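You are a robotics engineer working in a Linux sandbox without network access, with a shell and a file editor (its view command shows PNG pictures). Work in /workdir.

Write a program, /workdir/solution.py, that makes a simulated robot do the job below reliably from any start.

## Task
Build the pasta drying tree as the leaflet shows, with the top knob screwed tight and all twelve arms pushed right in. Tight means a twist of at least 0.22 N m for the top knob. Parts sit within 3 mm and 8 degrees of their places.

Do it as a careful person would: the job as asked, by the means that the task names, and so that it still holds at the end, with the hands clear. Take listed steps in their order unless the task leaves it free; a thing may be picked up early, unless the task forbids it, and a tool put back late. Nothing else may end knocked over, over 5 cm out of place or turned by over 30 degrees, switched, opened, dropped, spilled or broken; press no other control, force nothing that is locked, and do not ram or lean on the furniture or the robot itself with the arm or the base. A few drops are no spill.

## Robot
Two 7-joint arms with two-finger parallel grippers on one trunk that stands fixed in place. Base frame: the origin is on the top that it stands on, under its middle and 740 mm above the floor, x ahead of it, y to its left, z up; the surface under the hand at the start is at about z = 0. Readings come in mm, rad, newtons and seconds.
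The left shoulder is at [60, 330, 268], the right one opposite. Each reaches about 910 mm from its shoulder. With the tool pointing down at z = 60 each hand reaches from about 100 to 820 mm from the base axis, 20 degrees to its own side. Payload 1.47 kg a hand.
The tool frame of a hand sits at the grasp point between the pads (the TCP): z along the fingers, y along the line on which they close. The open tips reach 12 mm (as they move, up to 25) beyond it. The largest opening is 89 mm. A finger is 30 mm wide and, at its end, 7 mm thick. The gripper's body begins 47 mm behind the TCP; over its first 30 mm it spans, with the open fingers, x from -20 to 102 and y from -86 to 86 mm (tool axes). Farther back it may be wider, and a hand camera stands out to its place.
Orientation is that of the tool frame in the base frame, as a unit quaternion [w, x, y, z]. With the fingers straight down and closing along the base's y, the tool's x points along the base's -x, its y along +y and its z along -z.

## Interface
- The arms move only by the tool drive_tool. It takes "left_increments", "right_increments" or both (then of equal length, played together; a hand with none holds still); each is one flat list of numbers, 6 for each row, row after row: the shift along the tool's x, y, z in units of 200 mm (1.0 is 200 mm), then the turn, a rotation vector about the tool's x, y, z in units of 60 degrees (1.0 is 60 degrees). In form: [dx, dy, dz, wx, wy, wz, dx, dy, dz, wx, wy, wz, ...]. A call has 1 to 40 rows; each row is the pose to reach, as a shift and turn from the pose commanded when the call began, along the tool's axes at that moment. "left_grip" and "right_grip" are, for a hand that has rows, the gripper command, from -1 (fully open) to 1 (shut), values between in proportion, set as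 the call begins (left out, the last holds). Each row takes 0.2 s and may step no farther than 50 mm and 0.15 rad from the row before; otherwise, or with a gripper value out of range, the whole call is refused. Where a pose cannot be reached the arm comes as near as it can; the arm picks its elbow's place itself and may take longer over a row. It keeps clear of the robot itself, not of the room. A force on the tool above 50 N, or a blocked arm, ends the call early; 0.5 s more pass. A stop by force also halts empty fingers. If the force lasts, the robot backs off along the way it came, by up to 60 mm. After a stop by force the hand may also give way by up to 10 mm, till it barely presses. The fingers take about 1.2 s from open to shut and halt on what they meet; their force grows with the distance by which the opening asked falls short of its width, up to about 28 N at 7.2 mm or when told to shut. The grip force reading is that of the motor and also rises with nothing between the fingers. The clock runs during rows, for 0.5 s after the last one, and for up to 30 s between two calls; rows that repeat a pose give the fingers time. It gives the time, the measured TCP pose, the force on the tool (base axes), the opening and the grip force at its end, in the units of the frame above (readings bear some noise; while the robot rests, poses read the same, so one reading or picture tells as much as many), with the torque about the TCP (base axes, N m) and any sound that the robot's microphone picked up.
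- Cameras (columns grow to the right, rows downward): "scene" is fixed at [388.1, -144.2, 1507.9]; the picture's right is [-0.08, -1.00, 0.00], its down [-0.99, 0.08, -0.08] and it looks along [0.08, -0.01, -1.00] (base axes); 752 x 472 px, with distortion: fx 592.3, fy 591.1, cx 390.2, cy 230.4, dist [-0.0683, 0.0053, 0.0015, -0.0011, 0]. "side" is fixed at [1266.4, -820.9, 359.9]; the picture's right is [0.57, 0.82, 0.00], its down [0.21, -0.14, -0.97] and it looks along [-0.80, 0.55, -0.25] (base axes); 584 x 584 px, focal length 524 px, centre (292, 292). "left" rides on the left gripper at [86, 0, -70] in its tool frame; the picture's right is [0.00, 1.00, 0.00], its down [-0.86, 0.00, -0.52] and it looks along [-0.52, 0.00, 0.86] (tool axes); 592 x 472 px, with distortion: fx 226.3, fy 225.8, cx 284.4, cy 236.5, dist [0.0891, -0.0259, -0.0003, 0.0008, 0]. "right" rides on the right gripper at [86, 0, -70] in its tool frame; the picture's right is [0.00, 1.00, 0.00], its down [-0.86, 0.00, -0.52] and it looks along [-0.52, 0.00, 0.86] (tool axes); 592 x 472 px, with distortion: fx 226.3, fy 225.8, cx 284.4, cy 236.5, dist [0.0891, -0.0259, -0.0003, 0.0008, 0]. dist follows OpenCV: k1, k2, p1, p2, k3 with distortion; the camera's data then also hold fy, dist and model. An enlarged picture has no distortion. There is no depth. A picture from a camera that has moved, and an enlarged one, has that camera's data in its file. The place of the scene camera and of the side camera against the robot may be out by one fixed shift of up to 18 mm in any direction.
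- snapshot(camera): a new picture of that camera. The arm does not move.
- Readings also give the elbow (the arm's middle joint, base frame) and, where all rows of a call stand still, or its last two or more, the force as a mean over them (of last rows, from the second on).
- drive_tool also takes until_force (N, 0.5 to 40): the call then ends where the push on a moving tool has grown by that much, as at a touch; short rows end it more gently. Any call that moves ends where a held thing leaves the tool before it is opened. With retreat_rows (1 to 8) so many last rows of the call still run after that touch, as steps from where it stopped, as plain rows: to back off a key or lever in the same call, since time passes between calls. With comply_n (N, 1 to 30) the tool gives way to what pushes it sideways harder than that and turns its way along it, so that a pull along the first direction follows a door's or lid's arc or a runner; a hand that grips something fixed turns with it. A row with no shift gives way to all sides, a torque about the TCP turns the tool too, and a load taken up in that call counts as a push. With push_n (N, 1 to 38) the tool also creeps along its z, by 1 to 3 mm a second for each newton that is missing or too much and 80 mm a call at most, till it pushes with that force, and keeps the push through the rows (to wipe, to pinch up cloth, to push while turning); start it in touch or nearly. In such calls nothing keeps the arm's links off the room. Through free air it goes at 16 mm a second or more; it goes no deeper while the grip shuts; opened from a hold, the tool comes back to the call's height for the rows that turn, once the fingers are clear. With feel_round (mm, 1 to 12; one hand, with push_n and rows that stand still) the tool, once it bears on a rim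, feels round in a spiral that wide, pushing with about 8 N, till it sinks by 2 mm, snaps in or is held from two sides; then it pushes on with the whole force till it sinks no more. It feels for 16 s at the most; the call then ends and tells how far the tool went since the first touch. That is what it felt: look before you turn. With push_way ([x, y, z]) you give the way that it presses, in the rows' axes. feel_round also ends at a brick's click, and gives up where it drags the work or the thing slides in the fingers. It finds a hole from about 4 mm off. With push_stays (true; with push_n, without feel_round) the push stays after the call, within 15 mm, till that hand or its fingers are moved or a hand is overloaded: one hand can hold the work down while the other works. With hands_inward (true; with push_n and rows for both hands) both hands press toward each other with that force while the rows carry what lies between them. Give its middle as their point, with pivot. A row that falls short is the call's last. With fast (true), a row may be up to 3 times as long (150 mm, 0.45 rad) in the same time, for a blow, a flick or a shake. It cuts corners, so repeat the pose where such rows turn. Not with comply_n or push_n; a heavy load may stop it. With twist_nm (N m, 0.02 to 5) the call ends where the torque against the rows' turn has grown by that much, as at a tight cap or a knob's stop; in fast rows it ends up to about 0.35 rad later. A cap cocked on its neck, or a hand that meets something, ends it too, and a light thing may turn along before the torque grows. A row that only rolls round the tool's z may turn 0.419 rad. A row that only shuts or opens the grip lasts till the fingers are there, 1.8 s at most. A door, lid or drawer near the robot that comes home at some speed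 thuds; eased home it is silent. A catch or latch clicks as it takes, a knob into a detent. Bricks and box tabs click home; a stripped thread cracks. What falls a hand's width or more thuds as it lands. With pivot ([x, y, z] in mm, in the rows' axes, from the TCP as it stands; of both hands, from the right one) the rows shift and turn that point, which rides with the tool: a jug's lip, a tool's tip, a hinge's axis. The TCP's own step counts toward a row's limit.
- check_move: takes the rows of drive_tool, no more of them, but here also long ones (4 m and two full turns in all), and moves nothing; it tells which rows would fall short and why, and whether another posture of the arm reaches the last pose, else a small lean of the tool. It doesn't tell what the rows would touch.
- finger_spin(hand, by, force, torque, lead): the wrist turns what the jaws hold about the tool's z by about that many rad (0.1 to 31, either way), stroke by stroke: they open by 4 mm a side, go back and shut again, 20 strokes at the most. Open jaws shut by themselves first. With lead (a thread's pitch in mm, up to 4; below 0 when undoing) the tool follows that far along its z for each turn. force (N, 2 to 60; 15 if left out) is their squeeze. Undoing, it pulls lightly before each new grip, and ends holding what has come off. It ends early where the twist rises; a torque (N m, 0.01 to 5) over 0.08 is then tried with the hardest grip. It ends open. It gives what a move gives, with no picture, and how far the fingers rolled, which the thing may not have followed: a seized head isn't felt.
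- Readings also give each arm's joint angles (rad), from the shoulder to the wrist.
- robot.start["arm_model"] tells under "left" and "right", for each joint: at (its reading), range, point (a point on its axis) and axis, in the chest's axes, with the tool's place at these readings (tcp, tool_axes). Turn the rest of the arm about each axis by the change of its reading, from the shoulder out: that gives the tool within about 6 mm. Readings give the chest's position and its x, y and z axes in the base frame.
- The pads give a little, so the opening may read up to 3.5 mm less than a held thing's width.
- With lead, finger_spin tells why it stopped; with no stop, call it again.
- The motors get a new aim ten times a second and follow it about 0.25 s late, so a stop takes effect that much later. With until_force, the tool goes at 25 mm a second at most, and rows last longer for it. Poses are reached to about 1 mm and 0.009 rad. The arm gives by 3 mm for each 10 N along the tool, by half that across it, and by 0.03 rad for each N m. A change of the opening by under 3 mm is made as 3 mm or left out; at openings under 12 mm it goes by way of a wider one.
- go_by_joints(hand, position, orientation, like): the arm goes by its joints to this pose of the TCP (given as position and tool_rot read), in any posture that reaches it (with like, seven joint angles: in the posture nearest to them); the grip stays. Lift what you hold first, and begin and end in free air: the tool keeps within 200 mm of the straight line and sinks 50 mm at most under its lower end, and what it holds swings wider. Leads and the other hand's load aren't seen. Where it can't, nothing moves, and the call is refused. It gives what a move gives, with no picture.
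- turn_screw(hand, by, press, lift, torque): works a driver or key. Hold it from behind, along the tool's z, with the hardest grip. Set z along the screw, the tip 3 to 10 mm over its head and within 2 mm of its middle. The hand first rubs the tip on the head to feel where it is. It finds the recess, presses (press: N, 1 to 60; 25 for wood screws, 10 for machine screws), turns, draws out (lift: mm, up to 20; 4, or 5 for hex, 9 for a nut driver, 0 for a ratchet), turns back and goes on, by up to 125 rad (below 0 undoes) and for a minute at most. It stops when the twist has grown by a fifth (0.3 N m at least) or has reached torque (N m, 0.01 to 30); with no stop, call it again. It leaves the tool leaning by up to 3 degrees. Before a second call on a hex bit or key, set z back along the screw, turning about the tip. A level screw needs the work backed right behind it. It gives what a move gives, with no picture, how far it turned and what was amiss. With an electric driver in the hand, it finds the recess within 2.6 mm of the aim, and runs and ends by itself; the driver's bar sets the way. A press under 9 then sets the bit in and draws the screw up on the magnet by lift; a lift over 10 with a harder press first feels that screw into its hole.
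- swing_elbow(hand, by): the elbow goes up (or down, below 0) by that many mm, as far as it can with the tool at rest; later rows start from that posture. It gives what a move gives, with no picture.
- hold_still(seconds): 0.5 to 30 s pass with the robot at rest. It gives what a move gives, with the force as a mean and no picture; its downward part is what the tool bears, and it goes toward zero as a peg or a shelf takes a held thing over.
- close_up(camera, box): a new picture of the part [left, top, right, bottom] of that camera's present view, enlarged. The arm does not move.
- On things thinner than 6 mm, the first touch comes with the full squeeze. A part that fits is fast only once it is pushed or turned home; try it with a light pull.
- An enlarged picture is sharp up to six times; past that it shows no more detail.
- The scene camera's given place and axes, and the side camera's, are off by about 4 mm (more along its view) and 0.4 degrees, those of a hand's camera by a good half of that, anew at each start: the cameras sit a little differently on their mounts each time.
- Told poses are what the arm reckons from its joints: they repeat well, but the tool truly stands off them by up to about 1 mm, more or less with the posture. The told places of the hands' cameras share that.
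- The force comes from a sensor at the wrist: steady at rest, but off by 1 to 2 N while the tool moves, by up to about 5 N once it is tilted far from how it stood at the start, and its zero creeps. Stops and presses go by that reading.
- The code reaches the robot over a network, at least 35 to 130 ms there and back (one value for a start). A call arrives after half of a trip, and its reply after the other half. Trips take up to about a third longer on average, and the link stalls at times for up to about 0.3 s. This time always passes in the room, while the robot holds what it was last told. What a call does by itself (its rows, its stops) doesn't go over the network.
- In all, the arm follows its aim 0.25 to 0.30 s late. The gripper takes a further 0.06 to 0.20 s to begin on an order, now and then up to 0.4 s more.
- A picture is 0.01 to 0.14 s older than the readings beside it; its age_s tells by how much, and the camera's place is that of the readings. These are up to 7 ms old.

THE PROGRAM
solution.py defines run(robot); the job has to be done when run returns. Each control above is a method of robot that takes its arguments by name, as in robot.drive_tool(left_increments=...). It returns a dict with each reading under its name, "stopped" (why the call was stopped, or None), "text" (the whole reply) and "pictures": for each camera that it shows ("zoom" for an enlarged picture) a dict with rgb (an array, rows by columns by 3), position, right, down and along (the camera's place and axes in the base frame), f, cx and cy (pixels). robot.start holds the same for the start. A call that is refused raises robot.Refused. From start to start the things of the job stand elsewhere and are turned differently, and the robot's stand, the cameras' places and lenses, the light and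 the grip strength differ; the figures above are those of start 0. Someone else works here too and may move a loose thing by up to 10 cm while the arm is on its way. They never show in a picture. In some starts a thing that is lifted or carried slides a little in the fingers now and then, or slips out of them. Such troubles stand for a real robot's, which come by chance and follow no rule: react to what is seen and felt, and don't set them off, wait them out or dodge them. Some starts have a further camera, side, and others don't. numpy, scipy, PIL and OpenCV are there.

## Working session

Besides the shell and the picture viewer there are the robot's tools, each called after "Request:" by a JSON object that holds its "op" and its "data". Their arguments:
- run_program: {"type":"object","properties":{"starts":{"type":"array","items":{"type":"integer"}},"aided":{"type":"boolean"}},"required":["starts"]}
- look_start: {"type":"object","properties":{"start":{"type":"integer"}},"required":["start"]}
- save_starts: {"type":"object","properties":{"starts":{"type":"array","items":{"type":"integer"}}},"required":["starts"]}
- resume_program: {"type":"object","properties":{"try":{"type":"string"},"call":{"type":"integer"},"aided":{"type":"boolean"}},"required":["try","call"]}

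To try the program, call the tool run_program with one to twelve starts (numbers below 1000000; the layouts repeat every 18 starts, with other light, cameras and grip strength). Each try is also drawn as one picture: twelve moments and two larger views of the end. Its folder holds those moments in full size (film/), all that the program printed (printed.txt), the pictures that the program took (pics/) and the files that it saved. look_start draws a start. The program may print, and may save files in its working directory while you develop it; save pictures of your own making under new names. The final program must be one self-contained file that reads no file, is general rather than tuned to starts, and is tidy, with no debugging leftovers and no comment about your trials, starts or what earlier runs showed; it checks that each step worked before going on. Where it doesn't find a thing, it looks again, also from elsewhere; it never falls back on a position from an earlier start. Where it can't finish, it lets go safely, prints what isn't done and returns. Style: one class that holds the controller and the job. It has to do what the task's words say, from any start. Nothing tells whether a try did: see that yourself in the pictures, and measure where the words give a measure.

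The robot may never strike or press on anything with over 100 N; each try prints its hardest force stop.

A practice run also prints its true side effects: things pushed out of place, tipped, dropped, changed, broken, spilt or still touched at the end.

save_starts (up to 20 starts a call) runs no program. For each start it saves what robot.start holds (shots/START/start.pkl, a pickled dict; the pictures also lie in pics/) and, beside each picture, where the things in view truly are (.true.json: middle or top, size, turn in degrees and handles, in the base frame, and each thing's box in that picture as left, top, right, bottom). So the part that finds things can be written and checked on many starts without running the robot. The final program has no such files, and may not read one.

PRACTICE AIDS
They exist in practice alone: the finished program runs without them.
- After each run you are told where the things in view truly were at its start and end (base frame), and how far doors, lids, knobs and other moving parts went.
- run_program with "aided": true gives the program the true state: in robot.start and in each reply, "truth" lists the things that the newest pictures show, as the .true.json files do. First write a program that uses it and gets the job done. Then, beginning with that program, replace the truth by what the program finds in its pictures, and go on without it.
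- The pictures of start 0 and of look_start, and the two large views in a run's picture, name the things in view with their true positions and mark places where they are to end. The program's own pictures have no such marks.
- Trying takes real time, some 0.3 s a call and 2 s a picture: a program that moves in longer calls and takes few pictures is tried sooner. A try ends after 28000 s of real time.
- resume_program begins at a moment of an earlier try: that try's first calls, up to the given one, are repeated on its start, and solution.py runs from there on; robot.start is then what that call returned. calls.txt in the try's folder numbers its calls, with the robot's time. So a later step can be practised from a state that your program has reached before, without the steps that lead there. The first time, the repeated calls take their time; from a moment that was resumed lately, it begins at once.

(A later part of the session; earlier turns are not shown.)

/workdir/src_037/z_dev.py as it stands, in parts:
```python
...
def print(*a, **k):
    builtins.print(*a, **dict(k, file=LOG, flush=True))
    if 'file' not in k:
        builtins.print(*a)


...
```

Request:
{"op": "run_program", "data": {"starts": [1028,1029,1030,1031,1032,1033,1034,1035,1036,1037]}}

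```text
start 1028: the program ran to its end; ended at 2438 s after 1931 calls; force stops 0; side effects: none; picture: runs/037_start1028/film.png
truly, at the start (base frame, mm): marble foot middle [11.0, -164.0, 22.0], turned 92.0 degrees; beech post middle [266.0, -191.0, 30.0], turned -24.0 degrees; noodle wand middle [211.0, -185.0, 21.0], turned -24.0 degrees; beech spacer middle [-118.0, -41.0, 10.0], turned 116.0 degrees; cherry hub middle [252.0, -416.0, 14.0], turned -83.0 degrees; drying arm middle [311.0, -676.0, 6.0], turned 83.0 degrees; drying arm middle [270.0, -566.0, 22.0], turned 72.0 degrees; drying arm middle [235.0, -555.0, 22.0], turned 72.0 degrees; drying arm middle [201.0, -544.0, 22.0], turned 72.0 degrees; drying arm middle [166.0, -533.0, 22.0], turned 72.0 degrees; drying arm middle [84.0, -493.0, 10.0], turned 141.0 degrees; walnut hub middle [47.0, -593.0, 14.0], turned -88.0 degrees; drying arm middle [316.0, 135.0, 22.0], turned 83.0 degrees; drying arm middle [280.0, 139.0, 22.0], turned 83.0 degrees; drying arm middle [243.0, 144.0, 22.0], turned 83.0 degrees; drying arm middle [208.0, 148.0, 22.0], turned 83.0 degrees
truly, at the end (base frame, mm): marble foot middle [161.0, -28.0, 22.0], turned -93.0 degrees; beech post middle [161.0, -28.0, 157.0], turned -32.0 degrees; noodle wand middle [127.0, -80.0, 108.0], turned 19.0 degrees; beech spacer middle [160.0, -28.0, 247.0], turned -2.0 degrees; cherry hub middle [161.0, -28.0, 223.0], turned 88.0 degrees; drying arm middle [114.0, -103.0, 268.0], turned -122.0 degrees; drying arm middle [86.0, 19.0, 221.0], turned -32.0 degrees; drying arm middle [163.0, 60.0, 221.0], turned 88.0 degrees; drying arm middle [238.0, 15.0, 221.0], turned -151.0 degrees; drying arm middle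 [73.0, -24.0, 268.0], turned 178.0 degrees; drying arm middle [201.0, -106.0, 272.0], turned 118.0 degrees; walnut hub middle [161.0, -28.0, 271.0], turned 28.0 degrees; drying arm middle [236.0, -74.0, 220.0], turned -32.0 degrees; drying arm middle [249.0, -31.0, 268.0], turned -2.0 degrees; drying arm middle [83.0, -69.0, 220.0], turned -152.0 degrees; drying arm middle [158.0, -116.0, 221.0], turned -92.0 degrees
Could not stand the foot: no good place for the tree is known
Could not stand the foot: the left hand did not get hold of the arm
Could not fit the knob: the knob is not where it was
Could not push in 12 arms: two arms are not right in
Could not push in 12 arms: two arms are not right in
Could not push in 4 arms: an arm did not go into its hole
Could not push in 4 arms: an arm did not go into its hole
The tree is built.

start 1029: the program ran to its end; ended at 1538 s after 1119 calls; force stops 0; side effects: none; picture: runs/037_start1029/film.png
truly, at the start (base frame, mm): marble foot middle [367.0, -272.0, 22.0], turned -1.0 degrees; beech post middle [550.0, -91.0, 30.0], turned 34.0 degrees; noodle wand middle [515.0, -135.0, 21.0], turned 34.0 degrees; beech spacer middle [125.0, -25.0, 10.0], turned -156.0 degrees; cherry hub middle [532.0, -390.0, 14.0], turned -140.0 degrees; drying arm middle [833.0, -288.0, 10.0], turned 145.0 degrees; drying arm middle [762.0, -297.0, 22.0], turned 123.0 degrees; drying arm middle [731.0, -317.0, 22.0], turned 123.0 degrees; drying arm middle [701.0, -337.0, 22.0], turned 123.0 degrees; drying arm middle [670.0, -356.0, 22.0], turned 123.0 degrees; drying arm middle [640.0, -376.0, 22.0], turned 123.0 degrees; walnut hub middle [619.0, -522.0, 14.0], turned 2.0 degrees; drying arm middle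 [406.0, 121.0, 22.0], turned 133.0 degrees; drying arm middle [380.0, 97.0, 22.0], turned 133.0 degrees; drying arm middle [352.0, 72.0, 22.0], turned 133.0 degrees; drying arm middle [326.0, 47.0, 22.0], turned 133.0 degrees
truly, at the end (base frame, mm): marble foot middle [365.0, -270.0, 22.0], turned 54.0 degrees; beech post middle [365.0, -270.0, 157.0], turned -67.0 degrees; noodle wand middle [421.0, -245.0, 108.0], turned 169.0 degrees; beech spacer middle [364.0, -270.0, 247.0], turned 171.0 degrees; cherry hub middle [365.0, -270.0, 223.0], turned -64.0 degrees; drying arm middle [369.0, -182.0, 268.0], turned 87.0 degrees; drying arm middle [438.0, -319.0, 269.0], turned -34.0 degrees; drying arm middle [443.0, -231.0, 269.0], turned 26.0 degrees; drying arm middle [358.0, -358.0, 270.0], turned -94.0 degrees; drying arm middle [403.0, -349.0, 221.0], turned -64.0 degrees; drying arm middle [452.0, -277.0, 221.0], turned -4.0 degrees; walnut hub middle [365.0, -270.0, 271.0], turned 56.0 degrees; drying arm middle [315.0, -343.0, 221.0], turned -124.0 degrees; drying arm middle [277.0, -264.0, 221.0], turned 176.0 degrees; drying arm middle [326.0, -191.0, 222.0], turned -64.0 degrees; drying arm middle [291.0, -221.0, 270.0], turned 146.0 degrees
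Could not bring far parts nearer: the right hand did not get hold of the arm
Could not bring far parts nearer: the right hand did not get hold of the arm
The tree is built.

start 1030: the program ran to its end; ended at 2149 s after 1604 calls; force stops 0; side effects: none; picture: runs/037_start1030/film.png
truly, at the start (base frame, mm): marble foot middle [348.0, -279.0, 22.0], turned 6.0 degrees; beech post middle [437.0, -50.0, 30.0], turned 51.0 degrees; noodle wand middle [417.0, -102.0, 21.0], turned 51.0 degrees; beech spacer middle [211.0, -90.0, 10.0], turned -163.0 degrees; cherry hub middle [500.0, -369.0, 14.0], turned -143.0 degrees; drying arm middle [713.0, -340.0, 22.0], turned 138.0 degrees; drying arm middle [689.0, -367.0, 22.0], turned 138.0 degrees; drying arm middle [665.0, -394.0, 22.0], turned 138.0 degrees; drying arm middle [641.0, -421.0, 22.0], turned 138.0 degrees; drying arm middle [617.0, -448.0, 22.0], turned 138.0 degrees; drying arm middle [593.0, -475.0, 22.0], turned 138.0 degrees; walnut hub middle [610.0, -211.0, 14.0], turned 118.0 degrees; drying arm middle [288.0, 123.0, 22.0], turned 115.0 degrees; drying arm middle [255.0, 108.0, 22.0], turned 115.0 degrees; drying arm middle [221.0, 93.0, 22.0], turned 115.0 degrees; drying arm middle [188.0, 78.0, 22.0], turned 115.0 degrees
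truly, at the end (base frame, mm): marble foot middle [393.0, -266.0, 22.0], turned 117.0 degrees; beech post middle [393.0, -266.0, 157.0], turned -1.0 degrees; noodle wand middle [396.0, -204.0, 108.0], turned -159.0 degrees; beech spacer middle [392.0, -266.0, 247.0], turned 75.0 degrees; cherry hub middle [393.0, -266.0, 223.0], turned -1.0 degrees; drying arm middle [389.0, -354.0, 270.0], turned -93.0 degrees; drying arm middle [350.0, -189.0, 221.0], turned 119.0 degrees; drying arm middle [315.0, -306.0, 269.0], turned 27.0 degrees; drying arm middle [396.0, -178.0, 271.0], turned -92.0 degrees; drying arm middle [439.0, -191.0, 221.0], turned 58.0 degrees; drying arm middle [481.0, -269.0, 221.0], turned -2.0 degrees; walnut hub middle [393.0, -266.0, 271.0], turned 178.0 degrees; drying arm middle [305.0, -264.0, 221.0], turned -2.0 degrees; drying arm middle [435.0, -344.0, 221.0], turned 118.0 degrees; drying arm middle [471.0, -225.0, 270.0], turned -152.0 degrees; drying arm middle [467.0, -313.0, 270.0], turned 148.0 degrees
Could not fit the post: the right hand did not get hold of the post
Could not push in 6 arms: an arm did not go into its hole
Could not push in 6 arms: an arm did not go into its hole
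The tree is built.

start 1031: the program ran to its end; ended at 1633 s after 1152 calls; force stops 0; side effects: none; picture: runs/037_start1031/film.png
truly, at the start (base frame, mm): marble foot middle [337.0, -345.0, 22.0], turned -139.0 degrees; beech post middle [539.0, -73.0, 30.0], turned 45.0 degrees; noodle wand middle [514.0, -123.0, 21.0], turned 45.0 degrees; beech spacer middle [417.0, -237.0, 10.0], turned -53.0 degrees; cherry hub middle [551.0, -269.0, 14.0], turned 58.0 degrees; drying arm middle [785.0, -296.0, 22.0], turned 135.0 degrees; drying arm middle [760.0, -322.0, 22.0], turned 135.0 degrees; drying arm middle [734.0, -348.0, 22.0], turned 135.0 degrees; drying arm middle [708.0, -374.0, 22.0], turned 135.0 degrees; drying arm middle [683.0, -399.0, 22.0], turned 135.0 degrees; drying arm middle [657.0, -425.0, 22.0], turned 135.0 degrees; walnut hub middle [594.0, -567.0, 14.0], turned 34.0 degrees; drying arm middle [326.0, 202.0, 6.0], turned -23.0 degrees; drying arm middle [314.0, 123.0, 22.0], turned 135.0 degrees; drying arm middle [288.0, 97.0, 22.0], turned 135.0 degrees; drying arm middle [263.0, 72.0, 22.0], turned 135.0 degrees
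truly, at the end (base frame, mm): marble foot middle [360.0, -191.0, 22.0], turned 80.0 degrees; beech post middle [360.0, -191.0, 157.0], turned -42.0 degrees; noodle wand middle [400.0, -144.0, 108.0], turned -77.0 degrees; beech spacer middle [360.0, -191.0, 247.0], turned 56.0 degrees; cherry hub middle [360.0, -191.0, 223.0], turned -101.0 degrees; drying arm middle [391.0, -273.0, 269.0], turned -70.0 degrees; drying arm middle [447.0, -206.0, 270.0], turned -10.0 degrees; drying arm middle [417.0, -123.0, 269.0], turned 50.0 degrees; drying arm middle [444.0, -162.0, 221.0], turned 19.0 degrees; drying arm middle [377.0, -104.0, 221.0], turned 79.0 degrees; drying arm middle [294.0, -133.0, 221.0], turned 139.0 degrees; walnut hub middle [360.0, -191.0, 271.0], turned -160.0 degrees; drying arm middle [331.0, -108.0, 268.0], turned 110.0 degrees; drying arm middle [273.0, -176.0, 270.0], turned 170.0 degrees; drying arm middle [304.0, -259.0, 269.0], turned 50.0 degrees; drying arm middle [277.0, -219.0, 221.0], turned 19.0 degrees
Could not stand the foot: the right hand did not get hold of the foot
Could not stand the foot: the foot is not where it was
Could not bring far parts nearer: the right hand did not get hold of the arm
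Could not push in 2 arms: the left hand did not get hold of the arm
The tree is built.

start 1032: the program ran to its end; ended at 2154 s after 1604 calls; force stops 0; side effects: none; picture: runs/037_start1032/film.png
truly, at the start (base frame, mm): marble foot middle [319.0, -293.0, 22.0], turned -122.0 degrees; beech post middle [522.0, -65.0, 30.0], turned 24.0 degrees; noodle wand middle [481.0, -103.0, 21.0], turned 24.0 degrees; beech spacer middle [388.0, 56.0, 10.0], turned -7.0 degrees; cherry hub middle [477.0, -378.0, 14.0], turned 38.0 degrees; drying arm middle [843.0, -300.0, 6.0], turned -58.0 degrees; drying arm middle [750.0, -297.0, 22.0], turned 142.0 degrees; drying arm middle [727.0, -326.0, 22.0], turned 142.0 degrees; drying arm middle [705.0, -354.0, 22.0], turned 142.0 degrees; drying arm middle [683.0, -382.0, 22.0], turned 142.0 degrees; drying arm middle [567.0, -380.0, 6.0], turned 136.0 degrees; walnut hub middle [617.0, -247.0, 14.0], turned 131.0 degrees; drying arm middle [275.0, 256.0, 6.0], turned -50.0 degrees; drying arm middle [297.0, 145.0, 22.0], turned 139.0 degrees; drying arm middle [273.0, 117.0, 22.0], turned 139.0 degrees; drying arm middle [249.0, 90.0, 22.0], turned 139.0 degrees
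truly, at the end (base frame, mm): marble foot middle [419.0, -249.0, 22.0], turned 52.0 degrees; beech post middle [418.0, -249.0, 157.0], turned -69.0 degrees; noodle wand middle [476.0, -226.0, 108.0], turned -103.0 degrees; beech spacer middle [418.0, -249.0, 247.0], turned 132.0 degrees; cherry hub middle [419.0, -249.0, 223.0], turned -130.0 degrees; drying arm middle [350.0, -194.0, 269.0], turned 141.0 degrees; drying arm middle [501.0, -217.0, 269.0], turned 21.0 degrees; drying arm middle [487.0, -304.0, 270.0], turned -39.0 degrees; drying arm middle [389.0, -166.0, 221.0], turned 110.0 degrees; drying arm middle [476.0, -182.0, 220.0], turned 49.0 degrees; drying arm middle [362.0, -316.0, 221.0], turned 50.0 degrees; walnut hub middle [419.0, -249.0, 271.0], turned -129.0 degrees; drying arm middle [431.0, -162.0, 268.0], turned -98.0 degrees; drying arm middle [405.0, -336.0, 271.0], turned -99.0 degrees; drying arm middle [449.0, -332.0, 221.0], turned 110.0 degrees; drying arm middle [332.0, -233.0, 221.0], turned -10.0 degrees
Could not fit the walnut: the walnut does not go in
Could not fit the walnut: the walnut does not go in
Could not push in 12 arms: an arm did not go into its hole
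The tree is built.

start 1033: the program ran to its end; ended at 1582 s after 1169 calls; force stops 0; side effects: none; picture: runs/037_start1033/film.png
truly, at the start (base frame, mm): marble foot middle [330.0, -315.0, 22.0], turned -53.0 degrees; beech post middle [422.0, -102.0, 30.0], turned 35.0 degrees; noodle wand middle [389.0, -146.0, 21.0], turned 35.0 degrees; beech spacer middle [250.0, -83.0, 10.0], turned -44.0 degrees; cherry hub middle [431.0, -461.0, 14.0], turned 122.0 degrees; drying arm middle [705.0, -369.0, 22.0], turned 118.0 degrees; drying arm middle [674.0, -386.0, 22.0], turned 118.0 degrees; drying arm middle [641.0, -403.0, 22.0], turned 118.0 degrees; drying arm middle [609.0, -420.0, 22.0], turned 118.0 degrees; drying arm middle [577.0, -437.0, 22.0], turned 118.0 degrees; drying arm middle [546.0, -454.0, 22.0], turned 118.0 degrees; walnut hub middle [551.0, -280.0, 14.0], turned 179.0 degrees; drying arm middle [301.0, 127.0, 22.0], turned 124.0 degrees; drying arm middle [271.0, 107.0, 22.0], turned 124.0 degrees; drying arm middle [240.0, 87.0, 22.0], turned 124.0 degrees; drying arm middle [210.0, 67.0, 22.0], turned 124.0 degrees
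truly, at the end (base frame, mm): marble foot middle [390.0, -321.0, 22.0], turned 170.0 degrees; beech post middle [389.0, -321.0, 157.0], turned 110.0 degrees; noodle wand middle [342.0, -281.0, 108.0], turned -77.0 degrees; beech spacer middle [389.0, -322.0, 247.0], turned -23.0 degrees; cherry hub middle [389.0, -321.0, 223.0], turned -68.0 degrees; drying arm middle [460.0, -375.0, 269.0], turned -37.0 degrees; drying arm middle [378.0, -409.0, 268.0], turned 82.0 degrees; drying arm middle [471.0, -287.0, 269.0], turned -157.0 degrees; drying arm middle [477.0, -334.0, 221.0], turned 172.0 degrees; drying arm middle [444.0, -252.0, 221.0], turned -128.0 degrees; drying arm middle [356.0, -240.0, 221.0], turned -68.0 degrees; walnut hub middle [390.0, -321.0, 271.0], turned -67.0 degrees; drying arm middle [335.0, -391.0, 221.0], turned 52.0 degrees; drying arm middle [319.0, -268.0, 269.0], turned -37.0 degrees; drying arm middle [423.0, -403.0, 221.0], turned 112.0 degrees; drying arm middle [302.0, -309.0, 221.0], turned -8.0 degrees
The tree is built.

start 1034: the program ran to its end; ended at 2052 s after 1593 calls; force stops 0; side effects: none; picture: runs/037_start1034/film.png
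truly, at the start (base frame, mm): marble foot middle [392.0, -229.0, 22.0], turned -63.0 degrees; beech post middle [588.0, -121.0, 30.0], turned 43.0 degrees; noodle wand middle [561.0, -170.0, 21.0], turned 43.0 degrees; beech spacer middle [47.0, -62.0, 10.0], turned 146.0 degrees; cherry hub middle [597.0, -575.0, 14.0], turned -81.0 degrees; drying arm middle [803.0, -308.0, 6.0], turned -53.0 degrees; drying arm middle [715.0, -316.0, 22.0], turned 137.0 degrees; drying arm middle [690.0, -343.0, 22.0], turned 137.0 degrees; drying arm middle [665.0, -369.0, 22.0], turned 137.0 degrees; drying arm middle [641.0, -396.0, 22.0], turned 137.0 degrees; drying arm middle [616.0, -422.0, 22.0], turned 137.0 degrees; walnut hub middle [496.0, -499.0, 14.0], turned -101.0 degrees; drying arm middle [346.0, 164.0, 22.0], turned 137.0 degrees; drying arm middle [380.0, 43.0, 6.0], turned -131.0 degrees; drying arm middle [295.0, 111.0, 22.0], turned 137.0 degrees; drying arm middle [271.0, 85.0, 22.0], turned 137.0 degrees
truly, at the end (base frame, mm): marble foot middle [391.0, -228.0, 22.0], turned 111.0 degrees; beech post middle [391.0, -228.0, 157.0], turned -70.0 degrees; noodle wand middle [401.0, -167.0, 108.0], turned -76.0 degrees; beech spacer middle [391.0, -227.0, 247.0], turned -11.0 degrees; cherry hub middle [390.0, -228.0, 223.0], turned 110.0 degrees; drying arm middle [460.0, -282.0, 268.0], turned 142.0 degrees; drying arm middle [477.0, -243.0, 221.0], turned -10.0 degrees; drying arm middle [447.0, -160.0, 221.0], turned 50.0 degrees; drying arm middle [472.0, -195.0, 268.0], turned -158.0 degrees; drying arm middle [321.0, -174.0, 268.0], turned -38.0 degrees; drying arm middle [362.0, -145.0, 221.0], turned 109.0 degrees; walnut hub middle [391.0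, -228.0, 271.0], turned 112.0 degrees; drying arm middle [334.0, -296.0, 221.0], turned 50.0 degrees; drying arm middle [378.0, -315.0, 269.0], turned -98.0 degrees; drying arm middle [420.0, -311.0, 221.0], turned 110.0 degrees; drying arm middle [404.0, -141.0, 270.0], turned -99.0 degrees
Could not push in 2 arms: an arm did not go into its hole
Could not push in 2 arms: two arms are not right in
The tree is built.

start 1035: the program ran to its end; ended at 1584 s after 1144 calls; force stops 0; side effects: none; picture: runs/037_start1035/film.png
truly, at the start (base frame, mm): marble foot middle [57.0, -164.0, 22.0], turned -6.0 degrees; beech post middle [344.0, -23.0, 30.0], turned -7.0 degrees; noodle wand middle [290.0, -34.0, 21.0], turned -7.0 degrees; beech spacer middle [194.0, 60.0, 10.0], turned -119.0 degrees; cherry hub middle [204.0, -85.0, 14.0], turned -8.0 degrees; drying arm middle [407.0, -488.0, 22.0], turned 73.0 degrees; drying arm middle [373.0, -477.0, 22.0], turned 73.0 degrees; drying arm middle [337.0, -466.0, 22.0], turned 73.0 degrees; drying arm middle [303.0, -456.0, 22.0], turned 73.0 degrees; drying arm middle [269.0, -445.0, 22.0], turned 73.0 degrees; drying arm middle [171.0, -408.0, 6.0], turned -102.0 degrees; walnut hub middle [279.0, -244.0, 14.0], turned -54.0 degrees; drying arm middle [438.0, 228.0, 6.0], turned 101.0 degrees; drying arm middle [360.0, 215.0, 22.0], turned 90.0 degrees; drying arm middle [323.0, 215.0, 22.0], turned 90.0 degrees; drying arm middle [287.0, 215.0, 22.0], turned 90.0 degrees
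truly, at the end (base frame, mm): marble foot middle [372.0, -258.0, 22.0], turned -180.0 degrees; beech post middle [372.0, -258.0, 157.0], turned 119.0 degrees; noodle wand middle [318.0, -227.0, 108.0], turned -98.0 degrees; beech spacer middle [371.0, -258.0, 247.0], turned 0.0 degrees; cherry hub middle [372.0, -258.0, 223.0], turned 120.0 degrees; drying arm middle [447.0, -211.0, 269.0], turned -148.0 degrees; drying arm middle [449.0, -300.0, 270.0], turned 151.0 degrees; drying arm middle [416.0, -182.0, 221.0], turned -121.0 degrees; drying arm middle [328.0, -181.0, 221.0], turned -60.0 degrees; drying arm middle [460.0, -258.0, 222.0], turned 180.0 degrees; drying arm middle [374.0, -346.0, 270.0], turned -89.0 degrees; walnut hub middle [372.0, -258.0, 271.0], turned 1.0 degrees; drying arm middle [369.0, -170.0, 268.0], turned -89.0 degrees; drying arm middle [415.0, -334.0, 221.0], turned -60.0 degrees; drying arm middle [328.0, -334.0, 221.0], turned 60.0 degrees; drying arm middle [284.0, -257.0, 221.0], turned 180.0 degrees
The tree is built.

start 1036: the program ran to its end; ended at 1614 s after 1239 calls; force stops 0; side effects: none; picture: runs/037_start1036/film.png
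truly, at the start (base frame, mm): marble foot middle [350.0, -289.0, 22.0], turned -84.0 degrees; beech post middle [506.0, -84.0, 30.0], turned 38.0 degrees; noodle wand middle [474.0, -131.0, 21.0], turned 38.0 degrees; beech spacer middle [334.0, -72.0, 10.0], turned -93.0 degrees; cherry hub middle [538.0, -467.0, 14.0], turned 168.0 degrees; drying arm middle [817.0, -322.0, 6.0], turned 133.0 degrees; drying arm middle [706.0, -316.0, 22.0], turned 130.0 degrees; drying arm middle [678.0, -339.0, 22.0], turned 130.0 degrees; drying arm middle [650.0, -363.0, 22.0], turned 130.0 degrees; drying arm middle [623.0, -386.0, 22.0], turned 130.0 degrees; drying arm middle [595.0, -409.0, 22.0], turned 130.0 degrees; walnut hub middle [503.0, -571.0, 14.0], turned 98.0 degrees; drying arm middle [249.0, 182.0, 22.0], turned 151.0 degrees; drying arm middle [232.0, 151.0, 22.0], turned 151.0 degrees; drying arm middle [214.0, 118.0, 22.0], turned 151.0 degrees; drying arm middle [197.0, 87.0, 22.0], turned 151.0 degrees
truly, at the end (base frame, mm): marble foot middle [390.0, -300.0, 22.0], turned 71.0 degrees; beech post middle [390.0, -300.0, 157.0], turned 72.0 degrees; noodle wand middle [437.0, -259.0, 108.0], turned -89.0 degrees; beech spacer middle [390.0, -299.0, 247.0], turned 40.0 degrees; cherry hub middle [390.0, -300.0, 223.0], turned -48.0 degrees; drying arm middle [324.0, -358.0, 268.0], turned 41.0 degrees; drying arm middle [408.0, -386.0, 270.0], turned -78.0 degrees; drying arm middle [306.0, -273.0, 268.0], turned 162.0 degrees; drying arm middle [304.0, -318.0, 221.0], turned 12.0 degrees; drying arm middle [332.0, -234.0, 221.0], turned -48.0 degrees; drying arm middle [418.0, -216.0, 221.0], turned 71.0 degrees; walnut hub middle [390.0,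 -300.0, 271.0], turned -108.0 degrees; drying arm middle [372.0, -214.0, 272.0], turned -78.0 degrees; drying arm middle [363.0, -383.0, 221.0], turned 72.0 degrees; drying arm middle [474.0, -327.0, 269.0], turned 162.0 degrees; drying arm middle [456.0, -241.0, 271.0], turned -138.0 degrees
Could not fit the post: the post is out of reach
Could not fit the cherry: the cherry is not in the right hand as it should be
The tree is built.

start 1037: the program ran to its end; ended at 1504 s after 1049 calls; force stops 0; side effects: none; picture: runs/037_start1037/film.png
truly, at the start (base frame, mm): marble foot middle [388.0, -347.0, 22.0], turned -149.0 degrees; beech post middle [551.0, -70.0, 30.0], turned 49.0 degrees; noodle wand middle [530.0, -121.0, 21.0], turned 49.0 degrees; beech spacer middle [424.0, -161.0, 10.0], turned 123.0 degrees; cherry hub middle [553.0, -278.0, 14.0], turned -49.0 degrees; drying arm middle [791.0, -286.0, 22.0], turned 139.0 degrees; drying arm middle [767.0, -313.0, 22.0], turned 139.0 degrees; drying arm middle [743.0, -340.0, 22.0], turned 139.0 degrees; drying arm middle [719.0, -368.0, 22.0], turned 139.0 degrees; drying arm middle [696.0, -395.0, 22.0], turned 139.0 degrees; drying arm middle [580.0, -512.0, 6.0], turned 67.0 degrees; walnut hub middle [479.0, -493.0, 14.0], turned -116.0 degrees; drying arm middle [396.0, 167.0, 6.0], turned -65.0 degrees; drying arm middle [349.0, 73.0, 22.0], turned 102.0 degrees; drying arm middle [313.0, 65.0, 22.0], turned 102.0 degrees; drying arm middle [278.0, 58.0, 22.0], turned 102.0 degrees
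truly, at the end (base frame, mm): marble foot middle [390.0, -279.0, 22.0], turned -62.0 degrees; beech post middle [390.0, -279.0, 157.0], turned 60.0 degrees; noodle wand middle [387.0, -341.0, 108.0], turned 51.0 degrees; beech spacer middle [390.0, -279.0, 247.0], turned -147.0 degrees; cherry hub middle [390.0, -280.0, 223.0], turned 60.0 degrees; drying arm middle [314.0, -234.0, 269.0], turned 149.0 degrees; drying arm middle [389.0, -368.0, 270.0], turned -91.0 degrees; drying arm middle [346.0, -203.0, 221.0], turned 119.0 degrees; drying arm middle [434.0, -204.0, 221.0], turned 60.0 degrees; drying arm middle [478.0, -280.0, 221.0], turned 0.0 degrees; drying arm middle [313.0, -323.0, 269.0], turned 29.0 degrees; walnut hub middle [390.0, -279.0, 271.0], turned -1.0 degrees; drying arm middle [391.0, -191.0, 271.0], turned 90.0 degrees; drying arm middle [302.0, -279.0, 221.0], turned 180.0 degrees; drying arm middle [433.0, -356.0, 221.0], turned -60.0 degrees; drying arm middle [465.0, -325.0, 270.0], turned -31.0 degrees
The tree is built.
```

```bash
cd /workdir; ls runs/037_start1028; cat > tmp/judge37.py <<'E'
import numpy as np
D={
1028:((161,-28),(127,-80,108),[(114,-103,268),(86,19,221),(163,60,221),(238,15,221),(73,-24,268),(201,-106,272),(236,-74,220),(249,-31,268),(83,-69,220),(158,-116,221)]),
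1029:((365,-270),(421,-245,108),[(369,-182,268),(438,-319,269),(443,-231,269),(358,-358,270),(403,-349,221),(452,-277,221),(315,-343,221),(277,-264,221),(326,-191,222),(291,-221,270)]),
1030:((393,-266),(396,-204,108),[(389,-354,270),(350,-189,221),(315,-306,269),(396,-178,271),(439,-191,221),(481,-269,221),(305,-264,221),(435,-344,221),(471,-225,270),(467,-313,270)]),
1031:((360,-191),(400,-144,108),[(391,-273,269),(447,-206,270),(417,-123,269),(444,-162,221),(377,-104,221),(294,-133,221),(331,-108,268),(273,-176,270),(304,-259,269),(277,-219,221)]),
1032:((419,-249),(476,-226,108),[(350,-194,269),(501,-217,269),(487,-304,270),(389,-166,221),(476,-182,220),(362,-316,221),(431,-162,268),(405,-336,271),(449,-332,221),(332,-233,221)]),
1033:((389.5,-321),(342,-281,108),[(460,-375,269),(378,-409,268),(471,-287,269),(477,-334,221),(444,-252,221),(356,-240,221),(335,-391,221),(319,-268,269),(423,-403,221),(302,-309,221)]),
1034:((390.5,-228),(401,-167,108),[(460,-282,268),(477,-243,221),(447,-160,221),(472,-195,268),(321,-174,268),(362,-145,221),(334,-296,221),(378,-315,269),(420,-311,221),(404,-141,270)]),
1035:((372,-258),(318,-227,108),[(447,-211,269),(449,-300,270),(416,-182,221),(328,-181,221),(460,-258,222),(374,-346,270),(369,-170,268),(415,-334,221),(328,-334,221),(284,-257,221)]),
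1036:((390,-300),(437,-259,108),[(324,-358,268),(408,-386,270),(306,-273,268),(304,-318,221),(332,-234,221),(418,-216,221),(372,-214,272),(363,-383,221),(474,-327,269),(456,-241,271)]),
1037:((390,-279.5),(387,-341,108),[(314,-234,269),(389,-368,270),(346,-203,221),(434,-204,221),(478,-280,221),(313,-323,269),(391,-191,271),(302,-279,221),(433,-356,221),(465,-325,270)]),
}
for s,(c,w,A) in D.items():
    A=np.array(A,float); r=np.linalg.norm(A[:,:2]-c,axis=1)
    print(s,'wand r %.1f'%np.linalg.norm(np.array(w[:2])-c),'arms',r.round(1),'max %.1f'%r.max())
E
python3 tmp/judge37.py; ls runs/037_start1028/film | head -20; tail -5 runs/037_start1028/calls.txt | cut -c1-300
```

```text
calls.txt
film
film.png
pics
printed.txt
solution.py
1028 wand r 62.1 arms [88.5 88.5 88.  88.2 88.1 87.7 88.  88.1 88.1 88.1] max 88.5
1029 wand r 61.3 arms [88.1 87.9 87.2 88.3 87.7 87.3 88.5 88.2 88.1 88.8] max 88.8
1030 wand r 62.1 arms [88.1 88.2 87.7 88.1 88.  88.1 88.  88.6 88.1 87.7] max 88.6
1031 wand r 61.7 arms [87.7 88.3 88.7 88.9 88.6 87.9 87.9 88.3 88.1 87.6] max 88.9
1032 wand r 61.5 arms [88.2 88.  87.5 88.3 88.  88.  87.8 88.1 88.3 88.5] max 88.5
1033 wand r 62.1 arms [88.8 88.7 88.3 88.5 87.9 87.7 88.7 88.2 88.6 88.3] max 88.8
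1034 wand r 61.9 arms [88.  87.8 88.4 87.9 88.  87.8 88.4 87.9 88.1 88. ] max 88.4
1035 wand r 62.3 arms [88.5 87.7 87.8 88.7 88.  88.  88.1 87.3 87.8 88. ] max 88.7
1036 wand r 62.4 arms [87.9 87.9 88.2 87.9 87.9 88.5 87.9 87.3 88.2 88.5] max 88.5
1037 wand r 61.6 arms [88.6 88.5 88.3 87.4 88.  88.4 88.5 88.  87.8 87.7] max 88.6
00_0s.png
01_52s.png
02_137s.png
03_213s.png
04_337s.png
05_634s.png
06_790s.png
07_1078s.png
08_1326s.png
09_1630s.png
10_2224s.png
11_2438s.png
1913 2432.3 s drive_tool
1914 2433.3 s drive_tool
1915 2434.6 s drive_tool
1916 2436.8 s drive_tool
1917 2437.8 s drive_tool
```

View /workdir/runs/037_start1028/film.png

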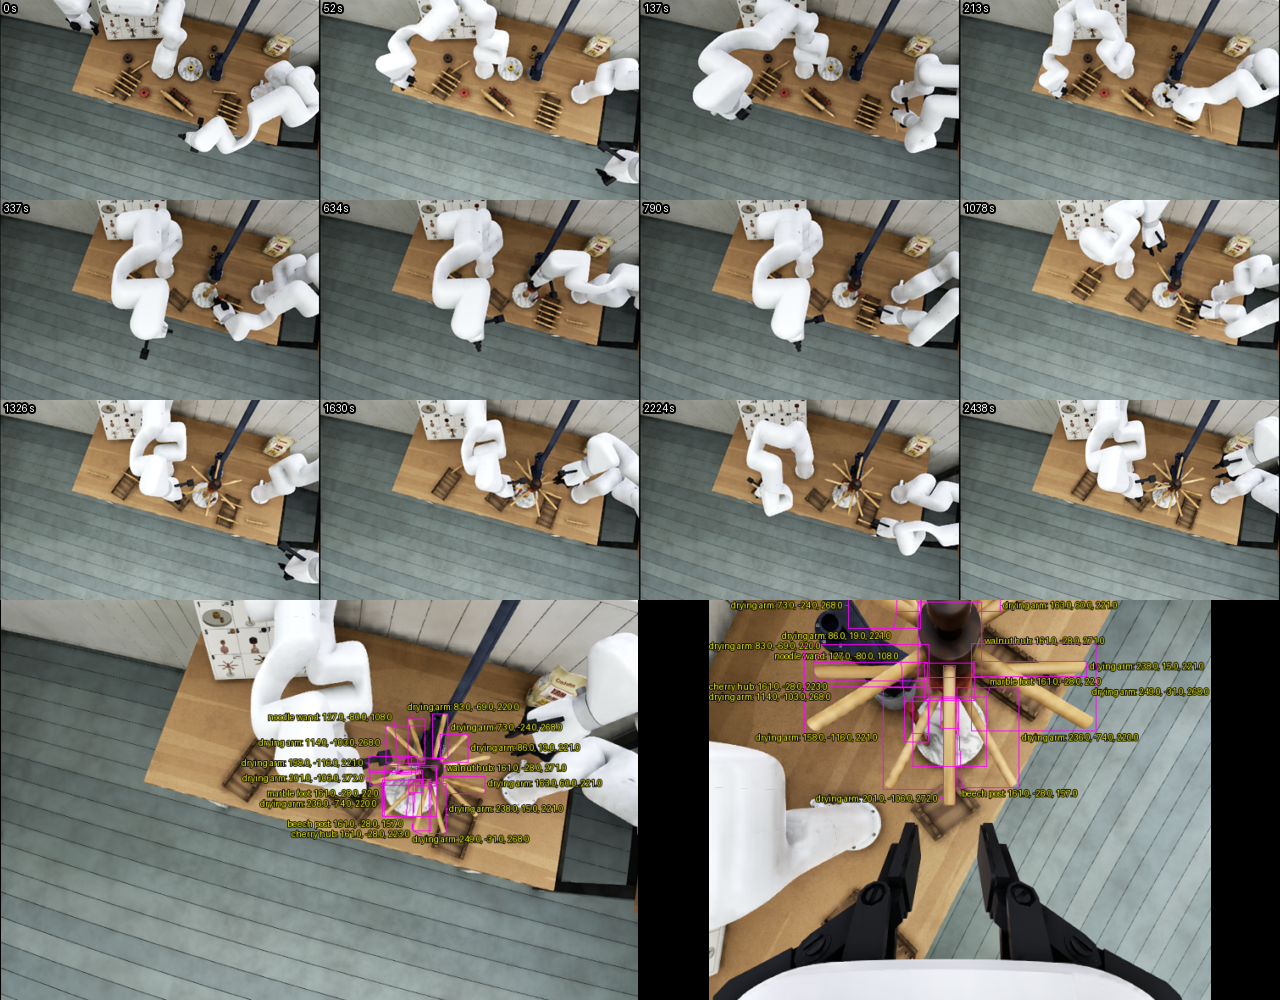

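```bash
cd /workdir; python3 - <<'E'
from PIL import Image, ImageDraw
import glob
W,H=500,314
M=Image.new('RGB',(W*4,H*3))
for i,s in enumerate(range(1028,1038)):
    f=sorted(glob.glob(f'runs/037_start{s}/film/11_*.png'))[0]
    im=Image.open(f).convert('RGB').resize((W,H),Image.LANCZOS); ImageDraw.Draw(im).text((4,4),str(s),fill='yellow')
    M.paste(im,(i%4*W,i//4*H))
M.save('tmp/ends37.png')
E
cmp solution.py runs/037_start1037/solution.py && echo same
```

```text
same
```

View /workdir/tmp/ends37.png

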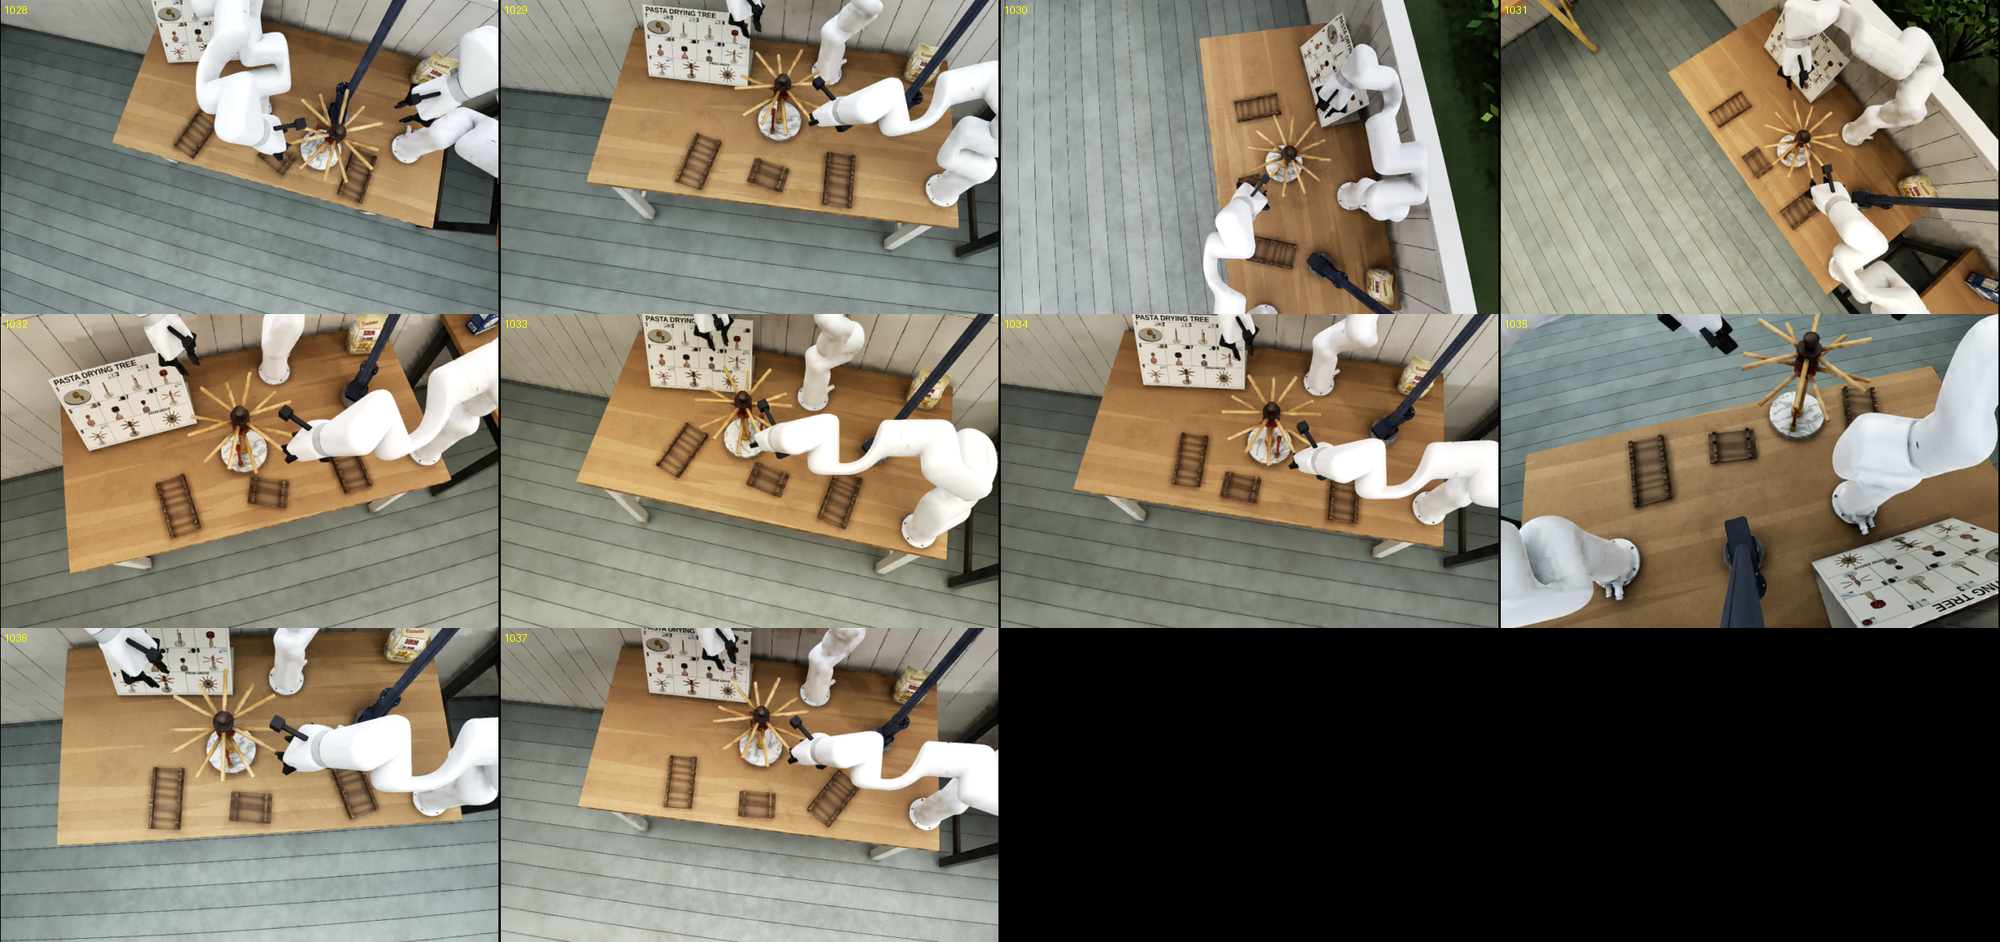

